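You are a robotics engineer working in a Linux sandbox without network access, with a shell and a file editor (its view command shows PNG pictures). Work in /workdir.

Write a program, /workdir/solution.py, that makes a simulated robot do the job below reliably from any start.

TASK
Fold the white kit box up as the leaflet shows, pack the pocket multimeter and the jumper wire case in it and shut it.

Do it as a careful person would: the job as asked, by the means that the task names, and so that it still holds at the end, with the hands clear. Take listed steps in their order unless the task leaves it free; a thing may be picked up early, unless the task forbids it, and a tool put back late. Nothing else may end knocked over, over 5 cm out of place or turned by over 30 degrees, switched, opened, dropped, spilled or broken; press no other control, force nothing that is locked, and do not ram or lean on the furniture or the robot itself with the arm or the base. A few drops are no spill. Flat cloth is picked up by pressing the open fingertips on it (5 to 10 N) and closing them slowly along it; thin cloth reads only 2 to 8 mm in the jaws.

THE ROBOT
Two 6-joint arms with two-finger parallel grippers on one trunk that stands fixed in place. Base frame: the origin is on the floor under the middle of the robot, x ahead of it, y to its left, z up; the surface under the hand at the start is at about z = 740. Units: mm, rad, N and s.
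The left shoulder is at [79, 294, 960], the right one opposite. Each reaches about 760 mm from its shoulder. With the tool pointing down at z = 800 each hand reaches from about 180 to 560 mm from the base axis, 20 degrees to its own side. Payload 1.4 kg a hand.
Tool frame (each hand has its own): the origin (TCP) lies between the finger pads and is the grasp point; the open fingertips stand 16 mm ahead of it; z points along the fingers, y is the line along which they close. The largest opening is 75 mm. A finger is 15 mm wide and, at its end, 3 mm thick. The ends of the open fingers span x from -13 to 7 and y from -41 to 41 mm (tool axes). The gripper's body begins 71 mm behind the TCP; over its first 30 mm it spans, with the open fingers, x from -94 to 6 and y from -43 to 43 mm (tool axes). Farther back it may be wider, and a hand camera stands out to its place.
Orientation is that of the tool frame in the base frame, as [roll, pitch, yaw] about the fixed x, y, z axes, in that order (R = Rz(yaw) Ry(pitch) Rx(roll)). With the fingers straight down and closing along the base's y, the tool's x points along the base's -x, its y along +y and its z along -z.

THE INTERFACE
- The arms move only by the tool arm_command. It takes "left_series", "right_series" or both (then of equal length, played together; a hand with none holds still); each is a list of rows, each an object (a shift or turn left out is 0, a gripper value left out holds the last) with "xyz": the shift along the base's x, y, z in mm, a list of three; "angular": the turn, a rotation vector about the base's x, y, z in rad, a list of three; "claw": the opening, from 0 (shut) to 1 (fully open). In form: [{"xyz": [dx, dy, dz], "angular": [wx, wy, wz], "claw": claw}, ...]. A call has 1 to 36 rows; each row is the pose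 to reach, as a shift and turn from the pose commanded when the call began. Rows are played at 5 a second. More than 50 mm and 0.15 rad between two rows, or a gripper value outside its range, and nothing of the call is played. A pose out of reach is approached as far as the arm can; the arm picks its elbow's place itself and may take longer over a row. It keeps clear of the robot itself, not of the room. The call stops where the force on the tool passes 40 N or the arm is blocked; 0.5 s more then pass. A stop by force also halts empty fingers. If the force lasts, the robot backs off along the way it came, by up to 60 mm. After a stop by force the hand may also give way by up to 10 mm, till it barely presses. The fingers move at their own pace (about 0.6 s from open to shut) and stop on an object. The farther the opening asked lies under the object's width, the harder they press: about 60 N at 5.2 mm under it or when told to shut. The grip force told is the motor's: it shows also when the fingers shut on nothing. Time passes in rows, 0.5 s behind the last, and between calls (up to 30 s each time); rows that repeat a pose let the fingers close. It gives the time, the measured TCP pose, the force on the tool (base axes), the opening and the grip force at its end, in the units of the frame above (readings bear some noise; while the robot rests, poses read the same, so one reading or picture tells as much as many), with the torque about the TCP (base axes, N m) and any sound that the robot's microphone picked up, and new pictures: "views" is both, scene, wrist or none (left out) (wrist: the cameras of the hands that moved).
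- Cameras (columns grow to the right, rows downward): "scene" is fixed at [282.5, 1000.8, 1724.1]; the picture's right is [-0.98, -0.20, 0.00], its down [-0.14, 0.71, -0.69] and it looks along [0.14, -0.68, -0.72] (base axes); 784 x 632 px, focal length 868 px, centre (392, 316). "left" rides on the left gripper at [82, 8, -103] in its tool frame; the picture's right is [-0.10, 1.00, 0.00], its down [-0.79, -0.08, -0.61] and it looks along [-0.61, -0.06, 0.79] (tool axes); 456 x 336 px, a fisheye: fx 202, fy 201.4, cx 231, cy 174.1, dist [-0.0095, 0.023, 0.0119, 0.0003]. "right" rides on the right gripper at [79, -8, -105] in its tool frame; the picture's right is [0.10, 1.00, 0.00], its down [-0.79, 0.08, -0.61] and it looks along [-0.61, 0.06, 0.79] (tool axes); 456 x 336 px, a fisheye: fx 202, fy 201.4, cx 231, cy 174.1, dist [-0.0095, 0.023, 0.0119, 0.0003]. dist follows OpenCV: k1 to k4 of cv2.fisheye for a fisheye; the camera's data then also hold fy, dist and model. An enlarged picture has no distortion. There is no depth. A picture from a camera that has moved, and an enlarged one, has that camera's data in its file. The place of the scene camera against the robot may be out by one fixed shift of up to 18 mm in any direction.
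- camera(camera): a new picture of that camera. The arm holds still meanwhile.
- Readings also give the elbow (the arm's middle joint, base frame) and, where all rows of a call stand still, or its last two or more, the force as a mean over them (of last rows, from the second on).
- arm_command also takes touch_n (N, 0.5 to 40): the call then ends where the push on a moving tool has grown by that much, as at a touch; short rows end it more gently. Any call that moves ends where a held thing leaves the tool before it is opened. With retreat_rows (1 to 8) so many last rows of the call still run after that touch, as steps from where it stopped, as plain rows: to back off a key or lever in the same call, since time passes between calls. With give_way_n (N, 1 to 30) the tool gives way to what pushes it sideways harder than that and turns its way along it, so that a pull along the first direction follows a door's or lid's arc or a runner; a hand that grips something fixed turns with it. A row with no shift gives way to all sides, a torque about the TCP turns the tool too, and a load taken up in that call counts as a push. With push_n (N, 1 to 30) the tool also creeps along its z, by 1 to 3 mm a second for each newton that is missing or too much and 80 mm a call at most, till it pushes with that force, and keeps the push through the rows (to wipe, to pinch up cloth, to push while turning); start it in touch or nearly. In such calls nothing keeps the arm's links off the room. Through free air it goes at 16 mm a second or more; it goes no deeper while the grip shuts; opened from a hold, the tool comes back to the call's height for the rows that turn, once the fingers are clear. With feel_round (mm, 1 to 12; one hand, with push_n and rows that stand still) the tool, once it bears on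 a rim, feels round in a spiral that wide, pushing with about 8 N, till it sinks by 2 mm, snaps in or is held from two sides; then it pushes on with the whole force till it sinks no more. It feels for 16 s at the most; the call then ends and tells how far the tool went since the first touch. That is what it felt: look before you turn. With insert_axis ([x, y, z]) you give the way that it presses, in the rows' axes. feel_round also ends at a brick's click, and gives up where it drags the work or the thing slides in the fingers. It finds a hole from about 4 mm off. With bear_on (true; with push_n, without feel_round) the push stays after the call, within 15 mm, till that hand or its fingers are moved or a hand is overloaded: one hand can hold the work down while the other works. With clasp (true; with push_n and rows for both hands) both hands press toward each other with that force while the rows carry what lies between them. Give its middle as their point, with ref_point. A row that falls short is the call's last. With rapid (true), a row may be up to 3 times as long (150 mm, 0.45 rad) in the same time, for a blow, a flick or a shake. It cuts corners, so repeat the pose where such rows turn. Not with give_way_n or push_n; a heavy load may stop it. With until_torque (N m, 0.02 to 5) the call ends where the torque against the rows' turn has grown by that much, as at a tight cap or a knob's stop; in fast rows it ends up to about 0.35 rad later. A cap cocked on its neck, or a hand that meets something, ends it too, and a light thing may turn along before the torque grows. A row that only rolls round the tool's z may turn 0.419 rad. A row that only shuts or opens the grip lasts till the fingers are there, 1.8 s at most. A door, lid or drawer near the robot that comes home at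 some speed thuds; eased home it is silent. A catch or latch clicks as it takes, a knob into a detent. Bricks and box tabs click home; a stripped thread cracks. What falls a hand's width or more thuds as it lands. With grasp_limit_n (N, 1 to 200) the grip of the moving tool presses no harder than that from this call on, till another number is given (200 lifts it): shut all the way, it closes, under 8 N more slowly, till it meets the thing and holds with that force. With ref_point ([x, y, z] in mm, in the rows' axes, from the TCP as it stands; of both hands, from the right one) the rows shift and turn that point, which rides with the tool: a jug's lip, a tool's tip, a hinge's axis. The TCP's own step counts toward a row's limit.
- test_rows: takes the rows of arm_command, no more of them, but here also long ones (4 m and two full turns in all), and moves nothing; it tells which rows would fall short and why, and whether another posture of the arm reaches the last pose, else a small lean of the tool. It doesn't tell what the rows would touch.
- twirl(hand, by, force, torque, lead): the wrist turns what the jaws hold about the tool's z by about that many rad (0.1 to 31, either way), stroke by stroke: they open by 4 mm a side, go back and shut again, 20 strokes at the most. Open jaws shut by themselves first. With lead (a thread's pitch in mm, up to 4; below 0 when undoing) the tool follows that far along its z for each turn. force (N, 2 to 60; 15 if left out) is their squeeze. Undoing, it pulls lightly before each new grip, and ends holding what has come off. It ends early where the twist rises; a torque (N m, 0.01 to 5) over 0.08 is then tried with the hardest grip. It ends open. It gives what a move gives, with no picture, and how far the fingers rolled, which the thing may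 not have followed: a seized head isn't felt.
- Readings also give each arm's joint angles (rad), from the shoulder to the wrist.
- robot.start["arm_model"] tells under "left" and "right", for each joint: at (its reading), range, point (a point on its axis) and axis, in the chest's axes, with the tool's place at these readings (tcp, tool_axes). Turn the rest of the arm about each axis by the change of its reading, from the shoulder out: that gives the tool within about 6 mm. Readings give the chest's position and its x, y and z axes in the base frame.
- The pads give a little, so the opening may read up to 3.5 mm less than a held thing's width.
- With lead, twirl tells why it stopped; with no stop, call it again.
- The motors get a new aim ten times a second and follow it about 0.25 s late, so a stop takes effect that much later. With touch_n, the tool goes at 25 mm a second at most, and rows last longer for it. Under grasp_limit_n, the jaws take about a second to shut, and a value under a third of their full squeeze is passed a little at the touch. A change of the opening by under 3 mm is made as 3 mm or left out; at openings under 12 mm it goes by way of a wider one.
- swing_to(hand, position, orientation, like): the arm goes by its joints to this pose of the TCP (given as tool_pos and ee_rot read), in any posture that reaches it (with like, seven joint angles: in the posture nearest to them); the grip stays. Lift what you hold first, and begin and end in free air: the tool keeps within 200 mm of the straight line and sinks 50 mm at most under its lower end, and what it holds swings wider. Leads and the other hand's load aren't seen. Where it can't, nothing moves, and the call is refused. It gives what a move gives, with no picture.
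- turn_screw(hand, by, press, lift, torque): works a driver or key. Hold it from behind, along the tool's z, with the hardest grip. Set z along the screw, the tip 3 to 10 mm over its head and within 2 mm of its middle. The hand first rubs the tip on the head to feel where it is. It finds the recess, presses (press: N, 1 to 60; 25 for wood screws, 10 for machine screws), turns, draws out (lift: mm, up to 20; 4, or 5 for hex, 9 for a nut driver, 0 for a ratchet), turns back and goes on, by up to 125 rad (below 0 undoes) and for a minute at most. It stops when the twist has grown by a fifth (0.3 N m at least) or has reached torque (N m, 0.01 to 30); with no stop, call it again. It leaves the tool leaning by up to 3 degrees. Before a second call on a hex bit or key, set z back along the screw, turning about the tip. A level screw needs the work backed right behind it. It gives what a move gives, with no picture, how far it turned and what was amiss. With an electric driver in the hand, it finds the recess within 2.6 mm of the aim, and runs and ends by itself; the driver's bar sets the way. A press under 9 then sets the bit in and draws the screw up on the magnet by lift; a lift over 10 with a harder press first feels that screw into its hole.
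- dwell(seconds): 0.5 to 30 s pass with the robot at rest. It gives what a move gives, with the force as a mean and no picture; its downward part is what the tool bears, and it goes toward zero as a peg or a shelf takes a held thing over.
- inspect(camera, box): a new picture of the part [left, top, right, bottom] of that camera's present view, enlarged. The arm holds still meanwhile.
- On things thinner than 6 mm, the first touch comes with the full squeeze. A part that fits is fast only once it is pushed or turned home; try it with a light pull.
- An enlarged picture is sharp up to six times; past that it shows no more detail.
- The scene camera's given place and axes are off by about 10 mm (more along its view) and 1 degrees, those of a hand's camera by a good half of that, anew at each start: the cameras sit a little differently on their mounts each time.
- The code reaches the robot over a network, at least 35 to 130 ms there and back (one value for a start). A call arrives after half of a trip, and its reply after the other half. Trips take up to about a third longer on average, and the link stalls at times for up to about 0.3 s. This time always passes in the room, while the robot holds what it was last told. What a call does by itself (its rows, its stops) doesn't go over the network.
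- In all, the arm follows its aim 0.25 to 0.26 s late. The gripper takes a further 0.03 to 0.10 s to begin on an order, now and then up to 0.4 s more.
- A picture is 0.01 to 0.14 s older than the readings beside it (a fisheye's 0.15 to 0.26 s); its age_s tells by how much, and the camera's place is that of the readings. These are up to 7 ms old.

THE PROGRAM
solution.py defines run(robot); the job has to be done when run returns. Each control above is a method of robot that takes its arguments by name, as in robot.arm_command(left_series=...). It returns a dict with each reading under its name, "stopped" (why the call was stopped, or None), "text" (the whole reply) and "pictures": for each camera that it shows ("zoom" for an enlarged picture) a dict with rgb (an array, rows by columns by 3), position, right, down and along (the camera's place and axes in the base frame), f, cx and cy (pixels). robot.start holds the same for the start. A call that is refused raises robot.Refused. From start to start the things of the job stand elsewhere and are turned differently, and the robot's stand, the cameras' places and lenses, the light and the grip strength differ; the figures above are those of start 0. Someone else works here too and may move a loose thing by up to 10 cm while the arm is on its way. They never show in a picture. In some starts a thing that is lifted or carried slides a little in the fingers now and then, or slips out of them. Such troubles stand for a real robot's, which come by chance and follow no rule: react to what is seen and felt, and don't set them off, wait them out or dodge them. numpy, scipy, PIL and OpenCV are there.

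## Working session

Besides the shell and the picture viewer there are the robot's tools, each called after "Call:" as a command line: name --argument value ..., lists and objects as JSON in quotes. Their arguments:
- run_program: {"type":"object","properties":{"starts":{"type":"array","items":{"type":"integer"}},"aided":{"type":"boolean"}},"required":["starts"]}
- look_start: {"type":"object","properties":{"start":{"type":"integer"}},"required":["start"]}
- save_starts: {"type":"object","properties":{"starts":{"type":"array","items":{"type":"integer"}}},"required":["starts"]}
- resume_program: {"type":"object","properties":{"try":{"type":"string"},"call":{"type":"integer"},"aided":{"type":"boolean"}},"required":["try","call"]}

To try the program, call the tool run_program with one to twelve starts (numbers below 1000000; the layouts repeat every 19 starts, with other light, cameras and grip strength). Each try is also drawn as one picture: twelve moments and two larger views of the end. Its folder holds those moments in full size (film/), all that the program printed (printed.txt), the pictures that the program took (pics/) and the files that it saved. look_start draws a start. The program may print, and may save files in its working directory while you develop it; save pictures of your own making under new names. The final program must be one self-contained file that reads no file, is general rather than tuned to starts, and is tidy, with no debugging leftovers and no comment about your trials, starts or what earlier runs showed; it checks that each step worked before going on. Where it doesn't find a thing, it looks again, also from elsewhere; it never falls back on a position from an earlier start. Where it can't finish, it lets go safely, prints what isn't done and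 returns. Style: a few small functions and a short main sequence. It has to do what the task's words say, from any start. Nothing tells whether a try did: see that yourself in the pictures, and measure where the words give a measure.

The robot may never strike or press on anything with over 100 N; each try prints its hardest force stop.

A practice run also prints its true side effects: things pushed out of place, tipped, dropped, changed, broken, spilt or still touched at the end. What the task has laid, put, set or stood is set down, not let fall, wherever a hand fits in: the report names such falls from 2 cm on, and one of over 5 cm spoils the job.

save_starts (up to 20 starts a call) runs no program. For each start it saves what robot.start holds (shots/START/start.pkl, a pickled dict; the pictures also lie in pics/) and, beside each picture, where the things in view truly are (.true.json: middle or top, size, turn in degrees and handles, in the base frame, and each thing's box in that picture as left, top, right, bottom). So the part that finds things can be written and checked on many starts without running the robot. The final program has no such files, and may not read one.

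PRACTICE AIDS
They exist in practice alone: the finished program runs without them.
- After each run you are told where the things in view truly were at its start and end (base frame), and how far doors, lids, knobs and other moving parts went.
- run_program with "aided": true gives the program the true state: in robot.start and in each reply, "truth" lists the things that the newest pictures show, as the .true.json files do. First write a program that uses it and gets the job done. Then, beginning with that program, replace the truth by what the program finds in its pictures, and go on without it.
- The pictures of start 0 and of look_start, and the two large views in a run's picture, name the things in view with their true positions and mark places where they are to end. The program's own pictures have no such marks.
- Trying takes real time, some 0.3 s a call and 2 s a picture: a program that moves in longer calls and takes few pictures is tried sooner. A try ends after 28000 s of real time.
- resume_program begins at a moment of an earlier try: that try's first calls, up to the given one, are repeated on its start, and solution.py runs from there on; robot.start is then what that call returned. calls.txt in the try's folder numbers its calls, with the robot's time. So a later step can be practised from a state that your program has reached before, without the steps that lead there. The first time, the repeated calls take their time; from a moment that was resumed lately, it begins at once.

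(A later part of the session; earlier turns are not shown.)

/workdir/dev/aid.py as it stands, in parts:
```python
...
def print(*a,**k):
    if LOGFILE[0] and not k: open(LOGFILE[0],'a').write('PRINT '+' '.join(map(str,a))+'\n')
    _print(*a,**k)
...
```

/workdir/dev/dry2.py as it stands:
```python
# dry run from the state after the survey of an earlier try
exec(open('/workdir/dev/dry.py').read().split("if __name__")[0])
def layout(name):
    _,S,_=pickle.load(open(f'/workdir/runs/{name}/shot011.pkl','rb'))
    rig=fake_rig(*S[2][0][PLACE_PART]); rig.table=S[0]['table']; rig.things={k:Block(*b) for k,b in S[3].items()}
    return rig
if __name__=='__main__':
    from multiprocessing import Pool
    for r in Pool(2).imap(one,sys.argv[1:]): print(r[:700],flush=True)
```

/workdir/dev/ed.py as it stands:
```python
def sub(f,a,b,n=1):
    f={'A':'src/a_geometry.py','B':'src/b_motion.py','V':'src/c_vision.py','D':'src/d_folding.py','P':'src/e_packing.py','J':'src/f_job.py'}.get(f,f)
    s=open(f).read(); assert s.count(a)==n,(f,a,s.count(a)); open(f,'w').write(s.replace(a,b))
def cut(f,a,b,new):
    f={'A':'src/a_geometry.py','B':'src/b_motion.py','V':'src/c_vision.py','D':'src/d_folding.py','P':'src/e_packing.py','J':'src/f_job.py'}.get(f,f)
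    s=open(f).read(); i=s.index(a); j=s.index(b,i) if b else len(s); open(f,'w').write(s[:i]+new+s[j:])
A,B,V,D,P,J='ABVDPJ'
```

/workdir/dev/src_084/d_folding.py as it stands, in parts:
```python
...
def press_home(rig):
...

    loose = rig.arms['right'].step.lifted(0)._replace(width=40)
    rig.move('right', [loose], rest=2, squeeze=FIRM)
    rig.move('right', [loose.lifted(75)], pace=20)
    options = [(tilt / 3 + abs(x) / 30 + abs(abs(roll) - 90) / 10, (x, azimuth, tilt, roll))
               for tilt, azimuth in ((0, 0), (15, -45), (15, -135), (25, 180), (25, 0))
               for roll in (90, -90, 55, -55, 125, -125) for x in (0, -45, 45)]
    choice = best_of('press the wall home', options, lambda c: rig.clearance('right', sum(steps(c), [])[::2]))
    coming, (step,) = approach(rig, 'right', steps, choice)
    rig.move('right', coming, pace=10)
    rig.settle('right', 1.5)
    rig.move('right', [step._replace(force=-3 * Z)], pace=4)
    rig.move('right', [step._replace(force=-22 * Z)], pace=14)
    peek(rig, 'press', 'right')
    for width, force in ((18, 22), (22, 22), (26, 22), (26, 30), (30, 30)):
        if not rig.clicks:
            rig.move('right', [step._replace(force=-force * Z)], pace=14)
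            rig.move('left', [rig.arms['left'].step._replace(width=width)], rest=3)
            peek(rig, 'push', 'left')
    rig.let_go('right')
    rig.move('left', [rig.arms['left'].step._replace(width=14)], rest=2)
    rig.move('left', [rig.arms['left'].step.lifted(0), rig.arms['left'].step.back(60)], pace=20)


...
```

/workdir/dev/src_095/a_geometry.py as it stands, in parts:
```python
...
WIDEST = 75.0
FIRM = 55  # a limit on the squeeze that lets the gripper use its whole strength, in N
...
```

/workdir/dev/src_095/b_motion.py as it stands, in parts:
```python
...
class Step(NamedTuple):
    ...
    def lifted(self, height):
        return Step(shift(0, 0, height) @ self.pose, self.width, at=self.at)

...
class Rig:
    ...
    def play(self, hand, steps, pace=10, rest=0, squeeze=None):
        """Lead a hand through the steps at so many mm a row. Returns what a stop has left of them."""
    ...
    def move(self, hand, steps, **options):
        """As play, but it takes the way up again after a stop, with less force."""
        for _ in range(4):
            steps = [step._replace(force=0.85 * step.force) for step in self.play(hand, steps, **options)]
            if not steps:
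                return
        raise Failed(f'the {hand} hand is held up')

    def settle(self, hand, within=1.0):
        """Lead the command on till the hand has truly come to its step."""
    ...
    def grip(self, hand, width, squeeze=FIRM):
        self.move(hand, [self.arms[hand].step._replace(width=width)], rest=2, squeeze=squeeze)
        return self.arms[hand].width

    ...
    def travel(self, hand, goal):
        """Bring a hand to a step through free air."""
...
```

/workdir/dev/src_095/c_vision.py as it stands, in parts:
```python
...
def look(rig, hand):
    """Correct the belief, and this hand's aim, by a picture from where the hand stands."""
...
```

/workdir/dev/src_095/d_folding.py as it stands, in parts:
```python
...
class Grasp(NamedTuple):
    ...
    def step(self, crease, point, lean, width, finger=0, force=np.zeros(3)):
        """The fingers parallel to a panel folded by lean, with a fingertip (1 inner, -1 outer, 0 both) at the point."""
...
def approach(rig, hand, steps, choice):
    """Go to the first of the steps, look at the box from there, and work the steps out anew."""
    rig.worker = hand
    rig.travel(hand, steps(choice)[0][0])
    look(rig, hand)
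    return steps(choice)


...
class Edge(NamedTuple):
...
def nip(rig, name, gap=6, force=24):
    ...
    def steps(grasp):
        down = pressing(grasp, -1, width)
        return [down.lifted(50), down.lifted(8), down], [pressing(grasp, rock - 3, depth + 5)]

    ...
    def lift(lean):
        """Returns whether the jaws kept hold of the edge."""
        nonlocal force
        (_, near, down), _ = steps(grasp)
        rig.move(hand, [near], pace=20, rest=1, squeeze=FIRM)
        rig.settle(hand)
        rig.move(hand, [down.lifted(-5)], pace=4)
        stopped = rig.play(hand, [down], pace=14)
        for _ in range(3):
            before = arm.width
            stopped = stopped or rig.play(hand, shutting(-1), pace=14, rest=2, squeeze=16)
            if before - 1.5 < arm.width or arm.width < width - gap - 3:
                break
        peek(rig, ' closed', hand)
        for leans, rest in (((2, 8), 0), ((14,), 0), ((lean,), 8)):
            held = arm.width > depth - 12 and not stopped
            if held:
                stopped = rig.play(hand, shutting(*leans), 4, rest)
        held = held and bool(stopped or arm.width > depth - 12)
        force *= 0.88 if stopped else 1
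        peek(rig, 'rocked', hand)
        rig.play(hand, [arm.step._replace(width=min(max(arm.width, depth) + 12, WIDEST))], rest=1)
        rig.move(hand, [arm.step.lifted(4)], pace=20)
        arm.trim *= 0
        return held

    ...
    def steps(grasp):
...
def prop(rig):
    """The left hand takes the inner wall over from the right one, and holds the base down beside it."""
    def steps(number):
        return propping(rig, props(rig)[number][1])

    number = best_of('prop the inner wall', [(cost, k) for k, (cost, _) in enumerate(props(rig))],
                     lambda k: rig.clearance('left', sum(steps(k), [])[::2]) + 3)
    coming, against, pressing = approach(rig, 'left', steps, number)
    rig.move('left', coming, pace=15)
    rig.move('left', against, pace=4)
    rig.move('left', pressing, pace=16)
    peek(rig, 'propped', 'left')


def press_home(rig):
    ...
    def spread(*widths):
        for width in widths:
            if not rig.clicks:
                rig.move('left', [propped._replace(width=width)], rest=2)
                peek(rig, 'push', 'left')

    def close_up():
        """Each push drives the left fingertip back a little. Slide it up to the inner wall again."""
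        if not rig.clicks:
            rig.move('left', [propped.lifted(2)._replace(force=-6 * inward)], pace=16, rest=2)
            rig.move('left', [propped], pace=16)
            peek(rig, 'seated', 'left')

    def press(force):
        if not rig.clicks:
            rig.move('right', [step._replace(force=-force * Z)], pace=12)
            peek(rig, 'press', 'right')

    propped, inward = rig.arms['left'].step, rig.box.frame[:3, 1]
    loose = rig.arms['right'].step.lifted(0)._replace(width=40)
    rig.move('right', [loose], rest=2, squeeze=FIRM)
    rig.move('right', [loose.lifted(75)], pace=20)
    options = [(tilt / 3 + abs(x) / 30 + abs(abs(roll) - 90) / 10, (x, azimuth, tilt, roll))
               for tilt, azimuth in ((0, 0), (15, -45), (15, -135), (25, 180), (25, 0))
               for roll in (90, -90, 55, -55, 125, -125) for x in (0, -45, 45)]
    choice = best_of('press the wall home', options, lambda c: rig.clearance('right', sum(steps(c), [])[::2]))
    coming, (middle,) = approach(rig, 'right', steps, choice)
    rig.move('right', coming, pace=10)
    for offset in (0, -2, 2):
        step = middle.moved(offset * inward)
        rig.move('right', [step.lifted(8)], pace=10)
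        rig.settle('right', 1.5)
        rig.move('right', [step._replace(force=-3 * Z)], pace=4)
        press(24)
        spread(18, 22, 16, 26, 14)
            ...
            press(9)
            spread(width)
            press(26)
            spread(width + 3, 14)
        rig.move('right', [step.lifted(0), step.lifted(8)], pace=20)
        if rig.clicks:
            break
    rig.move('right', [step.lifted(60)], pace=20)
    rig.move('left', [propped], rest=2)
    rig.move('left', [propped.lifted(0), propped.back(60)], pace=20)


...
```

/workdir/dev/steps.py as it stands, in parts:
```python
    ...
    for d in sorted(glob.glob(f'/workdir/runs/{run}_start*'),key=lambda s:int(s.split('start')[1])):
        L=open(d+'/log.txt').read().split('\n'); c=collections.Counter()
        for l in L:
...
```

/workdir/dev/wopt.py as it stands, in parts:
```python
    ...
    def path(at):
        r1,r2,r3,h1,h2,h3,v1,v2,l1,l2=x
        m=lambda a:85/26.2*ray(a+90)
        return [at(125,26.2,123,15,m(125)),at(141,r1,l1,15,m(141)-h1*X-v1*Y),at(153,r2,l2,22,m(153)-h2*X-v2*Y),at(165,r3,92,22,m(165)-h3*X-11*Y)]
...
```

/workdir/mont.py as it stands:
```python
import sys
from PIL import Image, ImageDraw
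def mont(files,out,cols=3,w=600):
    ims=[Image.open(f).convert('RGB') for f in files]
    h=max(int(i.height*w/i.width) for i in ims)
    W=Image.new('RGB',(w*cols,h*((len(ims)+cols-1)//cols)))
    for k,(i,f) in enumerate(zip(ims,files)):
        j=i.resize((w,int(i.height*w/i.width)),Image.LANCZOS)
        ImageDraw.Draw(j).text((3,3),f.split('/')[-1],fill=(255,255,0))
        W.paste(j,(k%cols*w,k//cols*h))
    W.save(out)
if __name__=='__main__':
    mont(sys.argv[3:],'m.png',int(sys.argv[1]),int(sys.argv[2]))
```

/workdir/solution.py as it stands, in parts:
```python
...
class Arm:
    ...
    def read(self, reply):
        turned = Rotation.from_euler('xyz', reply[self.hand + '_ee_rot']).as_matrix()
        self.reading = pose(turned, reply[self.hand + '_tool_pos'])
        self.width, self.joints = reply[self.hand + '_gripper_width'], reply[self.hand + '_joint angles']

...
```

View /workdir/m.png

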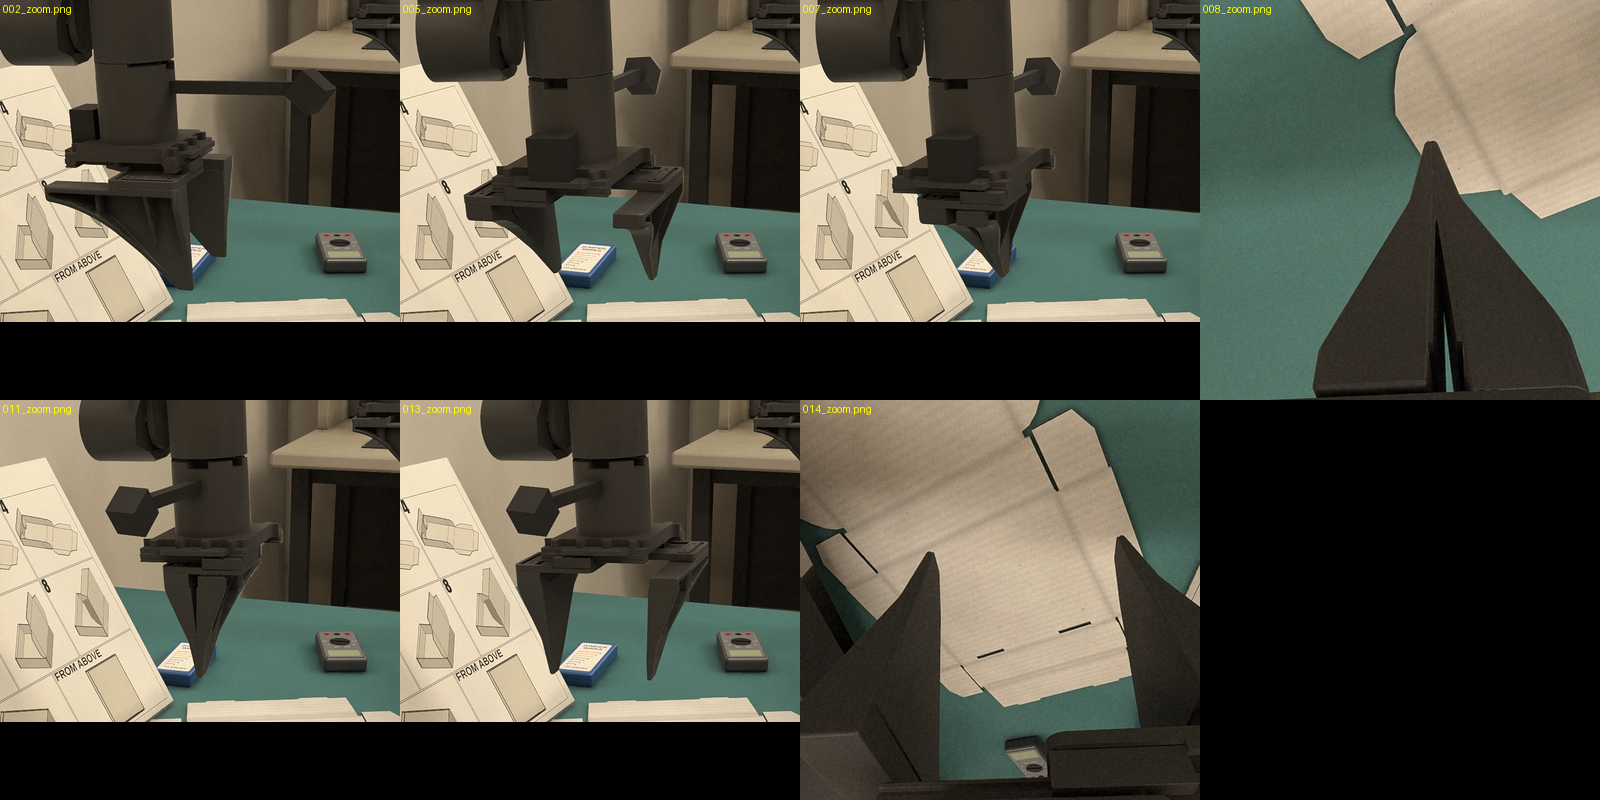

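```bash
cd /workdir; python mont.py 3 520 runs/002_start0/pics/00[1-6]_zoom.png; python -c "
from PIL import Image
print(Image.open('rect.png').size)"
```

```text
(1680, 1020)
```

View /workdir/m.png

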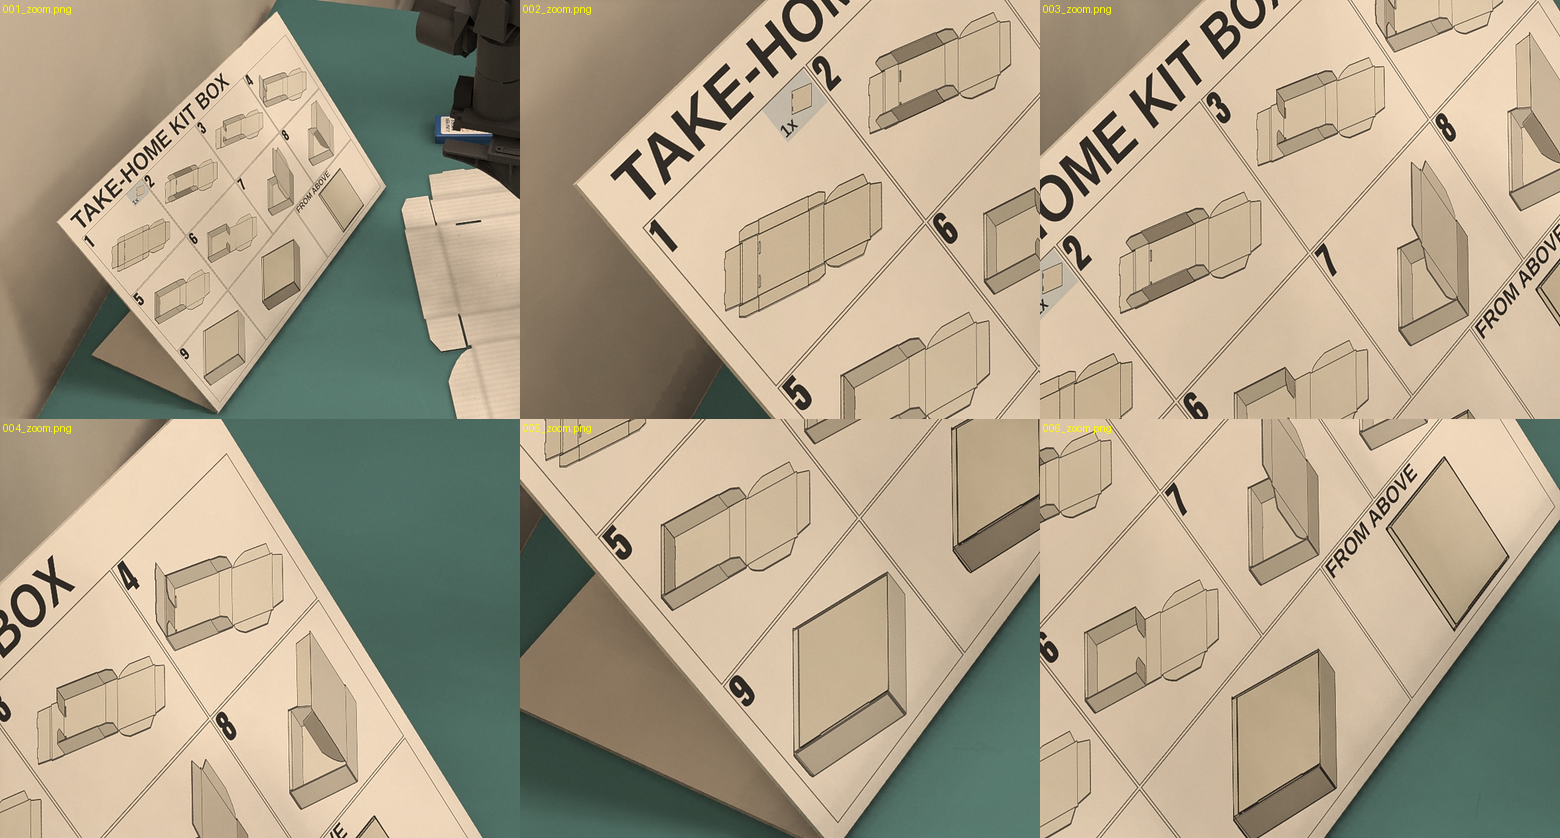

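```bash
cd /workdir; cat > /tmp/e2.py <<'EOF'
import sys; sys.path.insert(0,'dev')
from ed import *
sub(D,"""    loose = rig.arms['right'].step.lifted(0)._replace(width=40)
    rig.move('right', [loose], rest=2, squeeze=FIRM)
    rig.move('right', [loose.lifted(75)], pace=20)
""","""    eased = rig.arms['right'].step.lifted(0)
    rig.move('right', [eased], pace=16, rest=1)
    rig.grip('right', 40)
    rig.move('right', [eased._replace(width=40).lifted(75)], pace=20)
""")
cut(D,"    coming, (middle,) = approach","    rig.move('left', [propped], rest=2)","""    coming, (step,) = approach(rig, 'right', steps, choice)
    rig.move('right', coming, pace=10, rest=1)
    rig.settle('right', 1.5)
    rig.move('right', [step._replace(force=-3 * Z)], pace=4)
    press(24)
    spread(18, 22, 16, 26, 14)
    for width in (21, 23, 25, 25):  # the tabs slide best under a light press, and go in under a firm one
        close_up()
        spread(21, 16)
        press(9)
        spread(width)
        press(26)
        spread(width + 3, 14)
    rig.move('right', [step.lifted(0), step.lifted(60)], pace=20)
""")
sub(D,"""    coming, against, pressing = approach(rig, 'left', steps, number)
""","""    rig.travel('left', steps(number)[0][0])
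    with contextlib.suppress(Failed):  # little of the box shows from here, but the right hand has hold of it
        look(rig, 'left')
    coming, against, pressing = steps(number)
""")
sub(D,"""        rig.play(hand, [arm.step._replace(width=min(max(arm.width, depth) + 12, WIDEST))], rest=1)
""","""        opened = arm.step._replace(width=min(max(arm.width, depth) + 12, WIDEST))
        rig.play(hand, [opened, opened.lifted(0)], pace=20)
""")
EOF
python /tmp/e2.py; grep -l "slipped" runs/*/log.txt runs/*/printed.txt 2>/dev/null; grep -H "^ slid" runs/09[2-5]_start*/log.txt | sed 's/runs\///; s/\/log.txt//' | tr -d '[]' | awk '{ if (($3*$3+$4*$4+$5*$5)>9 || ($6*$6+$7*$7+$8*$8)>16) print}' | cut -c1-120; grep -c "^ slid" runs/09[2-5]_start*/log.txt | awk -F: '{s+=$2} END{print s}'; grep -h "PRINT Trying" runs/09[2-5]_start*/log.txt | sort | uniq -c | sort -rn
```

```text
runs/091_start14/log.txt
runs/091_start14/printed.txt
093_start28: slid  0.  0. -6. 0. 0. 0.
093_start28: slid 0. 3. 2. 0. 0. 0.
093_start35: slid  1.5 -4.5  0.  0. 0. 0.
094_start41: slid -0.  -3.  -5.8 -3.  0.  0.
094_start41: slid  0.  -3.   2.2 -3. -0. -0.
094_start54: slid -0.  -6.   6.3 -3.  0.  0.
095_start46: slid  0.  -1.5  4.1 -3. -0.  0.
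095_start54: slid -0.  -6.   6.3 -3.  0.  0.
095_start54: slid  1.5  1.5 -8.1 -3. -0. -0.
095_start54: slid  0.  0. -4. 0. 0. 0.
88
      6 PRINT Trying again, as the left side lies too low to be taken.
      6 PRINT Trying again, as the card does not lie flat in the jaws.
      4 PRINT Trying again, as the jumper wire case is not where it was.
      3 PRINT Trying again, as no room to fold the right front ear.
      2 PRINT Trying again, as the left hand is held up.
      2 PRINT Trying again, as no room to prop the inner wall.
      1 PRINT Trying again, as the jaws missed the pocket multimeter.
      1 PRINT Trying again, as the jaws missed the jumper wire case.
      1 PRINT Trying again, as the box is not where it was.
```

```bash
cd /workdir; grep -n -B12 -A14 "slipped" runs/091_start14/log.txt | sed 's/ e\[\([^]]*\)\]\[[^]]*\]/ e[\1]/; s/ t\[[^|]*|/ |/' | cut -c1-200; echo; awk '/plan carry the/{f=1} f{print} /plan shut/{if(f) exit}' runs/095_start54/log.txt | sed 's/ e\[\([^]]*\)\]\[[^]]*\]/ e[\1]/; s/ t\[[^|]*|/ |/' | grep "slid\|taken\|down\|carried r\|item\|pack\|carry" | cut -c1-220 | tail -16
```

```text
27- [238.4] carried r [-107.5 -416.9 20.1][ -89. -462.9 19.8] e[-0.2 0.9 -2. ] w49.6 F[1 0 1] t | d1,1,-0.1 
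28- recognise jumper wire case 89 @-1,0,90
29- slid [0. 0. 0.] [0. 0. 0.]
30- [244.1] down r [-108.3 -416.7 1.3][ -89.7 -462.7 1. ] e[-1. 1. -0.9] w49.6 F[-2 0 3] | d1,1,-0.1 
31- plan look z[-0.0,0.0,-1.0]x[0.39,-0.92,-0.0] 25.0 strain
32- recognise jumper wire case 62 None
33- item jumper wire case [ 396. -281.  135.] 0.6
34-[251.3] #17 aside jumper wire case  > 314,159,23.0 | d1,1,-0.1 
35- plan carry the pocket multimeter @320,-220,-45 1 0 0 0 25.0 strain
36- item pocket multimeter [ 339. -176.   18.] 0.6
37- [264.3] taken r [-136. -323.6 3.5][ -82.6 -328.2 3.4] e[-1.2 -0.6 -0.6] w53.6 F[1 0 0] | d1,1,-0.1 
38-STOP 267.3 row 6 (right hand): the held thing left the tool; the commanded  [] 6/16 q [ 28  22 122  35  88 -58] dq [-1  0  0  0  0  4] gap 5 F [-1  1 -1]
39:PRINT Trying again, as the pocket multimeter slipped out.
40- plan look z[-0.2,0.46,-0.87]x[0.34,-0.8,-0.5] 25.0 strain
41- plan look z[-0.0,0.0,-1.0]x[0.39,-0.92,-0.0] 25.0 strain
42- recognise pocket multimeter 62 None
43- item pocket multimeter [ 336. -179.   13.] 0.6
44-[280.6] #21 bend left side 159/166s2 159/167s1 > 311,160,22.9 | d4,-0,-0.0 
45- plan carry the pocket multimeter @320,-220,-45 1 0 0 0 25.0 strain
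46- recognise pocket multimeter 62 None
47- item pocket multimeter [ 336. -179.   11.] 0.6
48- [295.1] taken r [-136. -323.3 4.6][ -83.6 -334.3 4.3] e[ 0. -0.2 0.4] w53.6 F[ 0 1 -1] | d4,-0,-0.0 
49- [300.4] carried r [-156. -331.4 20. ][-135.7 -381. 19.8] e[-0.7 0. -2.1] w53.6 F[ 1 1 -1] t | d4,-0,-0.0 
50- recognise pocket multimeter 83 @-2,-0,-90
51- slid [0. 0. 0.] [0. 0. 0.]
52- [305.1] down r [-155.3 -330.4 4.6][-134.9 -380. 4.5] e[-0. 1. 2.6] w53.6 F[-2 0 6] t | d4,-0,-0.0 
53- plan look z[-0.0,0.0,-1.0]x[0.39,-0.92,-0.0] 25.0 strain

 [226.0] down r [ 55.4 -229.3 2.8][ 49.2 -282.5 3. ] e[ 1.7 -0.2 7.3] w53.6 F[-1 1 7] t | d5,-2,-0.4 
 item pocket multimeter [ 390. -302.  -90.] 0.59
 plan carry the pocket multimeter @423,50,-2 1 15 0 0 16.9 right side
 item pocket multimeter [ 387. -299.  -92.] 0.48
 [1219.1] taken r [ 14.2 -319.6 4.2][ 14.7 -373.6 4.3] e[-0.3 -0.7 0.1] w54.0 F[0 0 0] t | d4,-0,-0.2 
 [1227.4] carried r [14.8 -5.2 72.2][68. -5.7 72. ] e[-0.5 -3.1 -2.1] w53.2 F[-4 -3 -2] t | d4,-0,-0.2 
 slid [ 1.5  1.5 -8.1] [-3. -0. -0.]
 [1235.6] down r [12.1 -6.5 15.7][65.3 -6.6 15.5] e[-1.7 -2.1 2.8] w53.2 F[0 1 2] | d4,-0,-0.2 
[1243.7] #53 pack pocket multimeter 214/215s1 214/215s1 > 381,49,-2.4 | d4,-2,-0.3 
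 plan carry the jumper wire case @339,55,178 -1 -15 0 0 8.6 pocket multimeter
 item jumper wire case [ 555. -176.   61.] 0.59
 [1257.0] taken r [ 188.3 -193.8 2.4][ 166.1 -237.7 2.8] e[-0.1 -1. -1.6] w49.2 F[0 0 0] | d4,-2,-0.3 
 [1265.3] carried r [-67.9 -4.2 69.1][-18.7 -4.6 68.7] e[-1.1 -1.9 -5.3] w49.2 F[-1 -2 -1] t | d4,-2,-0.3 
 slid [ 0.  0. -4.] [0. 0. 0.]
 [1272.4] down r [-67.9 -3.6 10.5][-18.7 -3.6 10.2] e[-1.2 -1.3 1.2] w49.2 F[-2 -1 2] | d4,-2,-0.3 
[1280.5] #58 pack jumper wire case 211/215s1 211/215s0 > 382,49,-2.5 | d3,-2,-0.2 lfp=75
```

```bash
cd /workdir; sed -n '/^def table_view/,$p' src/c_vision.py
```

```text
def table_view(picture):
    """The colours at the table's cells; black where the picture does not show them."""
    shown = cv2.resize(np.uint8(picture.shows(TABLE_CELLS[::4, ::4])), TABLE_CELLS.shape[1::-1]) > 0
    return picture.colours(picture.pixels(TABLE_CELLS)) * shown


def search(pictures, evidence, covers, guess, yaws, size, rim=4):
    """Where on the table a thing's outline matches the evidence best, as x, y and yaw, and how well, up to 1.

    The evidence is 1 for the thing and -1 for the table; covers(frame, eye, points) tells what the thing hides."""
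    reach = np.arange(-(size // CELL), size // CELL + 1) * CELL
    points = np.dstack([*np.meshgrid(reach + guess[0], reach + guess[1], indexing='ij'), np.full(2 * reach.shape, TABLE)])
    ring, best = np.ones((2 * rim + 1,) * 2, np.uint8), (-1, None)
    evidence = [cv2.medianBlur(signs, 5) for signs in evidence]
    for yaw in yaws:
        masks = [np.float32(covers(on_table(*guess[:2], yaw), picture.eye, points)) for picture in pictures]
        match = 1
        for border in (cv2.erode, cv2.dilate):
            patterns = [mask - border(mask, ring) for mask in masks]
            score, seen = (sum(cv2.filter2D(kind(a), -1, kind(b), borderType=cv2.BORDER_CONSTANT)
                               for a, b in zip(evidence, patterns)) for kind in (np.positive, np.abs))
            match = match * np.maximum(score / (seen + np.abs(patterns).sum((1, 2)).max() / 2), 0)
        cell = np.unravel_index(match.argmax(), match.shape)
        best = max(best, (match[cell] ** 0.5, (*TABLE_CELLS[cell][:2], yaw)))
    return best[1], best[0]


def table_outline(pictures):
    """The corners of as much of the table top as has been seen."""
    green = np.uint8(sum(greenness(*table_view(picture)) > 0.9 for picture in pictures) > 0)
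    parts, sizes = cv2.connectedComponentsWithStats(cv2.morphologyEx(green, cv2.MORPH_OPEN, np.ones((4, 4))))[1:3]
    return cv2.convexHull(np.float32(TABLE_CELLS[(parts > 0) & (sizes[parts, cv2.CC_STAT_AREA] > 400), :2]))[:, 0]


def on_top(corners, points):
    """How far the points lie within the table's edges."""
    sides = np.roll(corners, -1, 0) - corners
    inward = sides[:, ::-1] * (-1, 1) / np.linalg.norm(sides, axis=1, keepdims=True)
    return (points[..., :2] @ inward.T - (corners * inward).sum(1)).min(-1)


def white_things(rig, picture, but=None):
    """1 at the table's cells that something white hides, -1 at those that show."""
    colours = table_view(picture.place(rig))
    return np.float32(picture.whiteness(*colours) - greenness(*colours)) * bare(rig, picture.eye, TABLE_CELLS, but)


def find_box(rig, picture, turns):
    """Search a picture for the box, as far as it is believed to be folded, and fit its outline."""
    evidence, angles, before = [white_things(rig, picture)], rig.box.angles, (rig.belief.mean, rig.belief.spread)
    place = rig.belief.mean[PLACE_PART]
    for yaws, rim in ((turns, 7), (np.arange(-3, 4, 2), 4)):
        place, match = search([picture], evidence, lambda frame, eye, points: covered(Box(frame, angles), eye, points),
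                              place, place[2] + yaws, 340, rim)
    debug(' box', np.array(place), str(round(match, 2)))
    rig.belief.reset(PLACE_PART, place, (12, 12, 4))
    if match > 0.15 and fit_outline(rig, picture):
        return True
    rig.belief.update(*before)
    return False


def gauge(rig, picture, name):
    """The angle at which a panel hides just what it does of the table. Where several do, the expected one."""
    evidence, expected = white_things(rig, picture), rig.box.angles[name]
    near = (evidence != 0) & (np.linalg.norm(TABLE_CELLS - rig.box.crease(name)[:3, 3], axis=-1) < 260)
    near &= on_top(rig.table, TABLE_CELLS) > 20
    return max([expected, *range(-18, 121, 6)], key=lambda angle: evidence[near] @ covered(
        rig.box.folded({name: angle}), picture.eye, TABLE_CELLS[near]) - 20 * (angle != expected) - abs(angle - expected) / 5)


def leaflet_at(frame, thickness=150):
    return Block('leaflet', frame @ turn(Y, 27), (0, -210, 0), (thickness, 210, 297))


def find_leaflet(rig, pictures):
    evidence = [white_things(rig, p) * ~covered(rig.box, p.eye, TABLE_CELLS) for p in pictures]
    place = 620, 150, 0
    for turns in (range(-40, 41, 5), range(-6, 7, 2), range(-2, 3)):
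        place, match = search(pictures, evidence, lambda frame, eye, points: leaflet_at(frame, 3).covers(eye, points),
                              place, place[2] + np.array(turns), 300)
    debug(' leaflet', np.array(place), round(match, 2))
    if match > 0.3:
        rig.things['leaflet'] = leaflet_at(on_table(*place))
    return match > 0.3


ITEM_SIZES = {'jumper wire case': (50, 115, 18), 'pocket multimeter': (54, 108, 16)}


def item_at(name, frame):
    width, length, height = ITEM_SIZES[name]
    return Block(name, frame, (-width / 2, -length / 2, 0), (width / 2, length / 2, height))


def find_item(rig, name, pictures):
    """Search the table for an item by its outline. The case has a thin blue rim, which blurs into the table's green."""
    evidence, is_case = [], name == 'jumper wire case'
    for picture in pictures:
        red, green, blue = table_view(picture.place(rig))
        bluish = cv2.blur(np.float32((blue > 1.15 * green) & (blue > 1.35 * red)), (35 if is_case else 21,) * 2) > 0.01
        shown = (green > 0) & bare(rig, picture.eye, TABLE_CELLS, name) & ~covered(rig.box, picture.eye, TABLE_CELLS)
        evidence.append(np.float32(1 - 2 * greenness(red, green, blue)) * shown * (bluish == is_case))

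    def covers(frame, eye, points):
        return item_at(name, frame).grown(-2 * is_case).covers(eye, points)

    last = rig.things[name].frame if name in rig.things else on_table(450, -200, 0)
    place = *last[:2, 3], heading(last)
    for turns in (range(-90, 90, 10), range(-8, 9, 2), range(-2, 3)):
        place, match = search(pictures, evidence, covers, place, place[2] + np.array(turns), 110, rim=3)
    debug(' item', name, np.array(place), str(round(match, 2)))
    if match > 0.44:
        rig.things[name] = item_at(name, on_table(*place))
    return match > 0.44


FACE_CELL = 1.5


def plan_view(picture, frame, size):
    """The pattern that a picture shows in a frame's plane, so far to each side of its origin."""
    x, y = (np.arange(-(half // FACE_CELL), half // FACE_CELL + 1) * FACE_CELL for half in size)
    points = apply(frame, np.dstack(np.meshgrid(x, y, 0, indexing='ij')))
    shades = np.log(np.dstack(picture.colours(picture.pixels(points))) + 20).astype('f4')
    shades += 3 * (shades - shades.mean(-1, keepdims=True))
    return shades - cv2.GaussianBlur(shades, (0, 0), 5)


def face_of(item, picture):
    return plan_view(picture, item.frame @ shift(0, 0, item.high[2]), np.subtract(item.high[:2], 2))


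def recognise(item, face, picture, frames, reach):
    """The item in the one of the frames, shifted by up to reach, in which its top looks most like the face; or None."""
    best, found = 0.62, None
    for frame in frames:
        view = plan_view(picture, frame @ shift(0, 0, item.high[2]), np.add(item.high[:2], reach - 2))
        scores = cv2.matchTemplate(view, face, cv2.TM_CCOEFF_NORMED)
        if scores.max() > best:
            offset = (np.unravel_index(scores.argmax(), scores.shape) - np.array(scores.shape) // 2) * FACE_CELL
            best, found = scores.max(), item._replace(frame=frame @ shift(*offset, 0))
    debug(' recognise', item.name, round(100 * best), found and describe(found.frame))
    return found


def spot(rig, name, picture):
    """Find an item in a picture: in the box by its face, or on the table by its outline."""
    frames = [rig.box.frame @ shift(0, 0, CARD) @ turn(Z, yaw) for yaw in range(0, 360, 4)]
    found = name in rig.faces and recognise(rig.things[name], rig.faces[name], picture.place(rig), frames, 90)
    if found:
        rig.things[name] = found
    return bool(found) or find_item(rig, name, [picture])


def gone(rig, name, picture):
    """Whether a picture shows the table where an item should be."""
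    item = rig.things[name]
    points = apply(item.frame, np.mgrid[-0.7:0.7:5j, -0.85:0.85:9j, 1:2].reshape(3, -1).T * item.high)
    return (greenness(*picture.colours(picture.pixels(points)[None])) * picture.shows(points)).mean() > 0.3


SURVEY_VIEWS = (  # the hand, its place and its pointing
    ('left', (330, 330, 960), (0, 0, 0)), ('left', (370, 100, 970), (180, 20, 180)), ('left', (330, -20, 950), (0, 0, 0)),
    ('left', (330, 120, 900), (0, 0, -90)), ('left', (330, 200, 880), (0, 0, 70)),
    ('right', (330, 50, 880), (0, 0, -30)), ('right', (330, 0, 900), (0, 0, 90)), ('right', (330, -50, 950), (0, 0, 0)),
    ('right', (420, -220, 980), (180, 25, 180)), ('right', (330, -300, 960), (0, 0, 0)))


def survey(rig):
    """Learn how the cameras and the arms stand, and where the blank, the table, the leaflet and the items are."""
    for offset in ((0, 0, 0), (-30, 45, 20), (-30, -45, 20)):
        pictures, rig.table = [], None
        rig.belief.reset(PLACE_PART, (380, 100, 0), 100)
        for hand, place, way in SURVEY_VIEWS:
            rig.park(other(hand))
            rig.travel(hand, Step(pose(pointing(*way), np.add(place, offset)), WIDEST))
            pictures.append(Picture(rig, hand))
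        for hand, arm in rig.arms.items():
            arm.mount = mounting([picture for picture in pictures if picture.hand == hand])
        if any(arm.mount is None for arm in rig.arms.values()):
            continue
        if not any(find_box(rig, picture, np.arange(-48, 49, 6)) for picture in pictures):
            continue
        for picture in pictures:
            fit_outline(rig, picture)
        rig.table = table_outline([picture.place(rig) for picture in pictures[:3] + pictures[-3:]])
        if find_leaflet(rig, pictures[:3]):
            break
    else:
        raise Failed('the box or the leaflet is not to be seen')
    for name in [name for name in ITEM_SIZES if not find_item(rig, name, pictures[-3:])]:
        seek(rig, name)


def vantage(rig, hand, target, distance):
    """Bring a hand's camera to where it sees the target past the fingers, and take a picture."""
    options = []
    for azimuth, tilt, share in itertools.product((90, 125, 160, 55), (0, 15, 30), (1, 0.8)):
        axes = pointing(heading(rig.box.frame) + SIDE[hand] * azimuth, tilt, 180)
        sight = np.array([80, 0, -104]) + distance * share * np.array([-0.21, 0, 0.98])
        options.append((abs(azimuth - 90) / 10 + tilt / 5 + 20 * (1 - share), Step(pose(axes, target - axes @ sight), WIDEST)))
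    room = rig.alone if rig.idle(other(hand)) else rig.clearance
    rig.travel(hand, best_of('look', options, lambda step: room(hand, [step], working=False)))
    return Picture(rig, hand)


def overview(rig, names=()):
    """Look at the box from above, find it anew and read the angles of the named creases. Returns the picture."""
    middle = 0.7 * np.mean([np.mean(PANELS[name].outline, 0)[1] for name in names] or [60])
    for hand in (rig.worker, other(rig.worker)):
        try:
            picture = vantage(rig, hand, apply(rig.box.frame, (0, middle, 0)), 330)
        except NoRoom:
            continue
        rig.belief.loosen()
        if fit_outline(rig, picture, 0.75) or find_box(rig, picture, np.arange(-30, 31, 6)):
            rig.belief.expect({name: gauge(rig, picture, name) for name in names}, 5)
            if fit_outline(rig, picture):
                return picture
        rig.park(hand)
    raise Failed('the box is not to be seen')


def look(rig, hand):
    """Correct the belief, and this hand's aim, by a picture from where the hand stands."""
    picture = Picture(rig, hand)
    rig.belief.loosen()
    if not fit_outline(rig, picture, 0.35):
        raise Failed('the box is not where it was')
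    rig.arms[hand].errors = picture.errors
    debug_look(rig, picture)
    for name in ITEM_SIZES:
        if gone(rig, name, picture):
            rig.astray.add(name)
            raise Failed(f'the {name} is not where it was')


def seek(rig, name):
    """Look for an item where it was last, and then in the box and over the rest of the table."""
    known = [rig.things[name].frame[:3, 3], rig.box.frame[:3, 3]] if name in rig.things else []
    for target in known + [(x, y, TABLE) for x, y in ((420, -250), (540, -200), (300, -300), (400, -100), (480, -350))]:
        with contextlib.suppress(NoRoom):
            if spot(rig, name, vantage(rig, 'right', target, 300)):
                return rig.astray.discard(name)
    raise Failed(f'the {name} is not to be seen')
```

```bash
cd /workdir; (OMP_NUM_THREADS=1 python dev/dry2.py 095_start46 095_start56 2>&1 | tail -20 | cut -c1-250); sed -n '/^def press_home/,/^LOCKED/p' src/d_folding.py; python dev/build.py dev 'go(robot,batch=True)' && rm -rf dev/src_096 && cp -r src dev/src_096 && python -c "import ast;ast.parse(open('solution.py').read())"
```

```text
095_start46 (32s): aside jumper wire case@380,-260,0; aside pocket multimeter@280,-260,0; carried 382,55,-2.0; The box is folded up, packed and shut.
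095_start56 (26s): carried 397,55,-2.0; The box is folded up, packed and shut.
def press_home(rig):
    """Press on the front wall's top, and spread the left fingers against the inner wall, till its tabs click."""
    def steps(choice):
        x, azimuth, tilt, roll = choice
        axes = pointing(heading(rig.box.frame) + azimuth, tilt, roll - azimuth)
        step = Step(pose(axes, apply(rig.box.frame, (x, -72.5, 53)) - axes @ TIP), 0, -28 * Z)
        return [step.lifted(30), step.lifted(8)], [step]

    def spread(*widths):
        for width in widths:
            if not rig.clicks:
                rig.move('left', [propped._replace(width=width)], rest=2)
                peek(rig, 'push', 'left')

    def close_up():
        """Each push drives the left fingertip back a little. Slide it up to the inner wall again."""
        if not rig.clicks:
            rig.move('left', [propped.lifted(2)._replace(force=-6 * inward)], pace=16, rest=2)
            rig.move('left', [propped], pace=16)
            peek(rig, 'seated', 'left')

    def press(force):
        if not rig.clicks:
            rig.move('right', [step._replace(force=-force * Z)], pace=12)
            peek(rig, 'press', 'right')

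    propped, inward = rig.arms['left'].step, rig.box.frame[:3, 1]
    eased = rig.arms['right'].step.lifted(0)
    rig.move('right', [eased], pace=16, rest=1)
    rig.grip('right', 40)
    rig.move('right', [eased._replace(width=40).lifted(75)], pace=20)
    options = [(tilt / 3 + abs(x) / 30 + abs(abs(roll) - 90) / 10, (x, azimuth, tilt, roll))
               for tilt, azimuth in ((0, 0), (15, -45), (15, -135), (25, 180), (25, 0))
               for roll in (90, -90, 55, -55, 125, -125) for x in (0, -45, 45)]
    choice = best_of('press the wall home', options, lambda c: rig.clearance('right', sum(steps(c), [])[::2]))
    coming, (step,) = approach(rig, 'right', steps, choice)
    rig.move('right', coming, pace=10, rest=1)
    rig.settle('right', 1.5)
    rig.move('right', [step._replace(force=-3 * Z)], pace=4)
    press(24)
    spread(18, 22, 16, 26, 14)
    for width in (21, 23, 25, 25):  # the tabs slide best under a light press, and go in under a firm one
        close_up()
        spread(21, 16)
        press(9)
        spread(width)
        press(26)
        spread(width + 3, 14)
    rig.move('right', [step.lifted(0), step.lifted(60)], pace=20)
    rig.move('left', [propped], rest=2)
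    rig.move('left', [propped.lifted(0), propped.back(60)], pace=20)


LOCKED = {'front wall': 89, 'wall top': 80, 'inner wall': 99}
2148 lines
```

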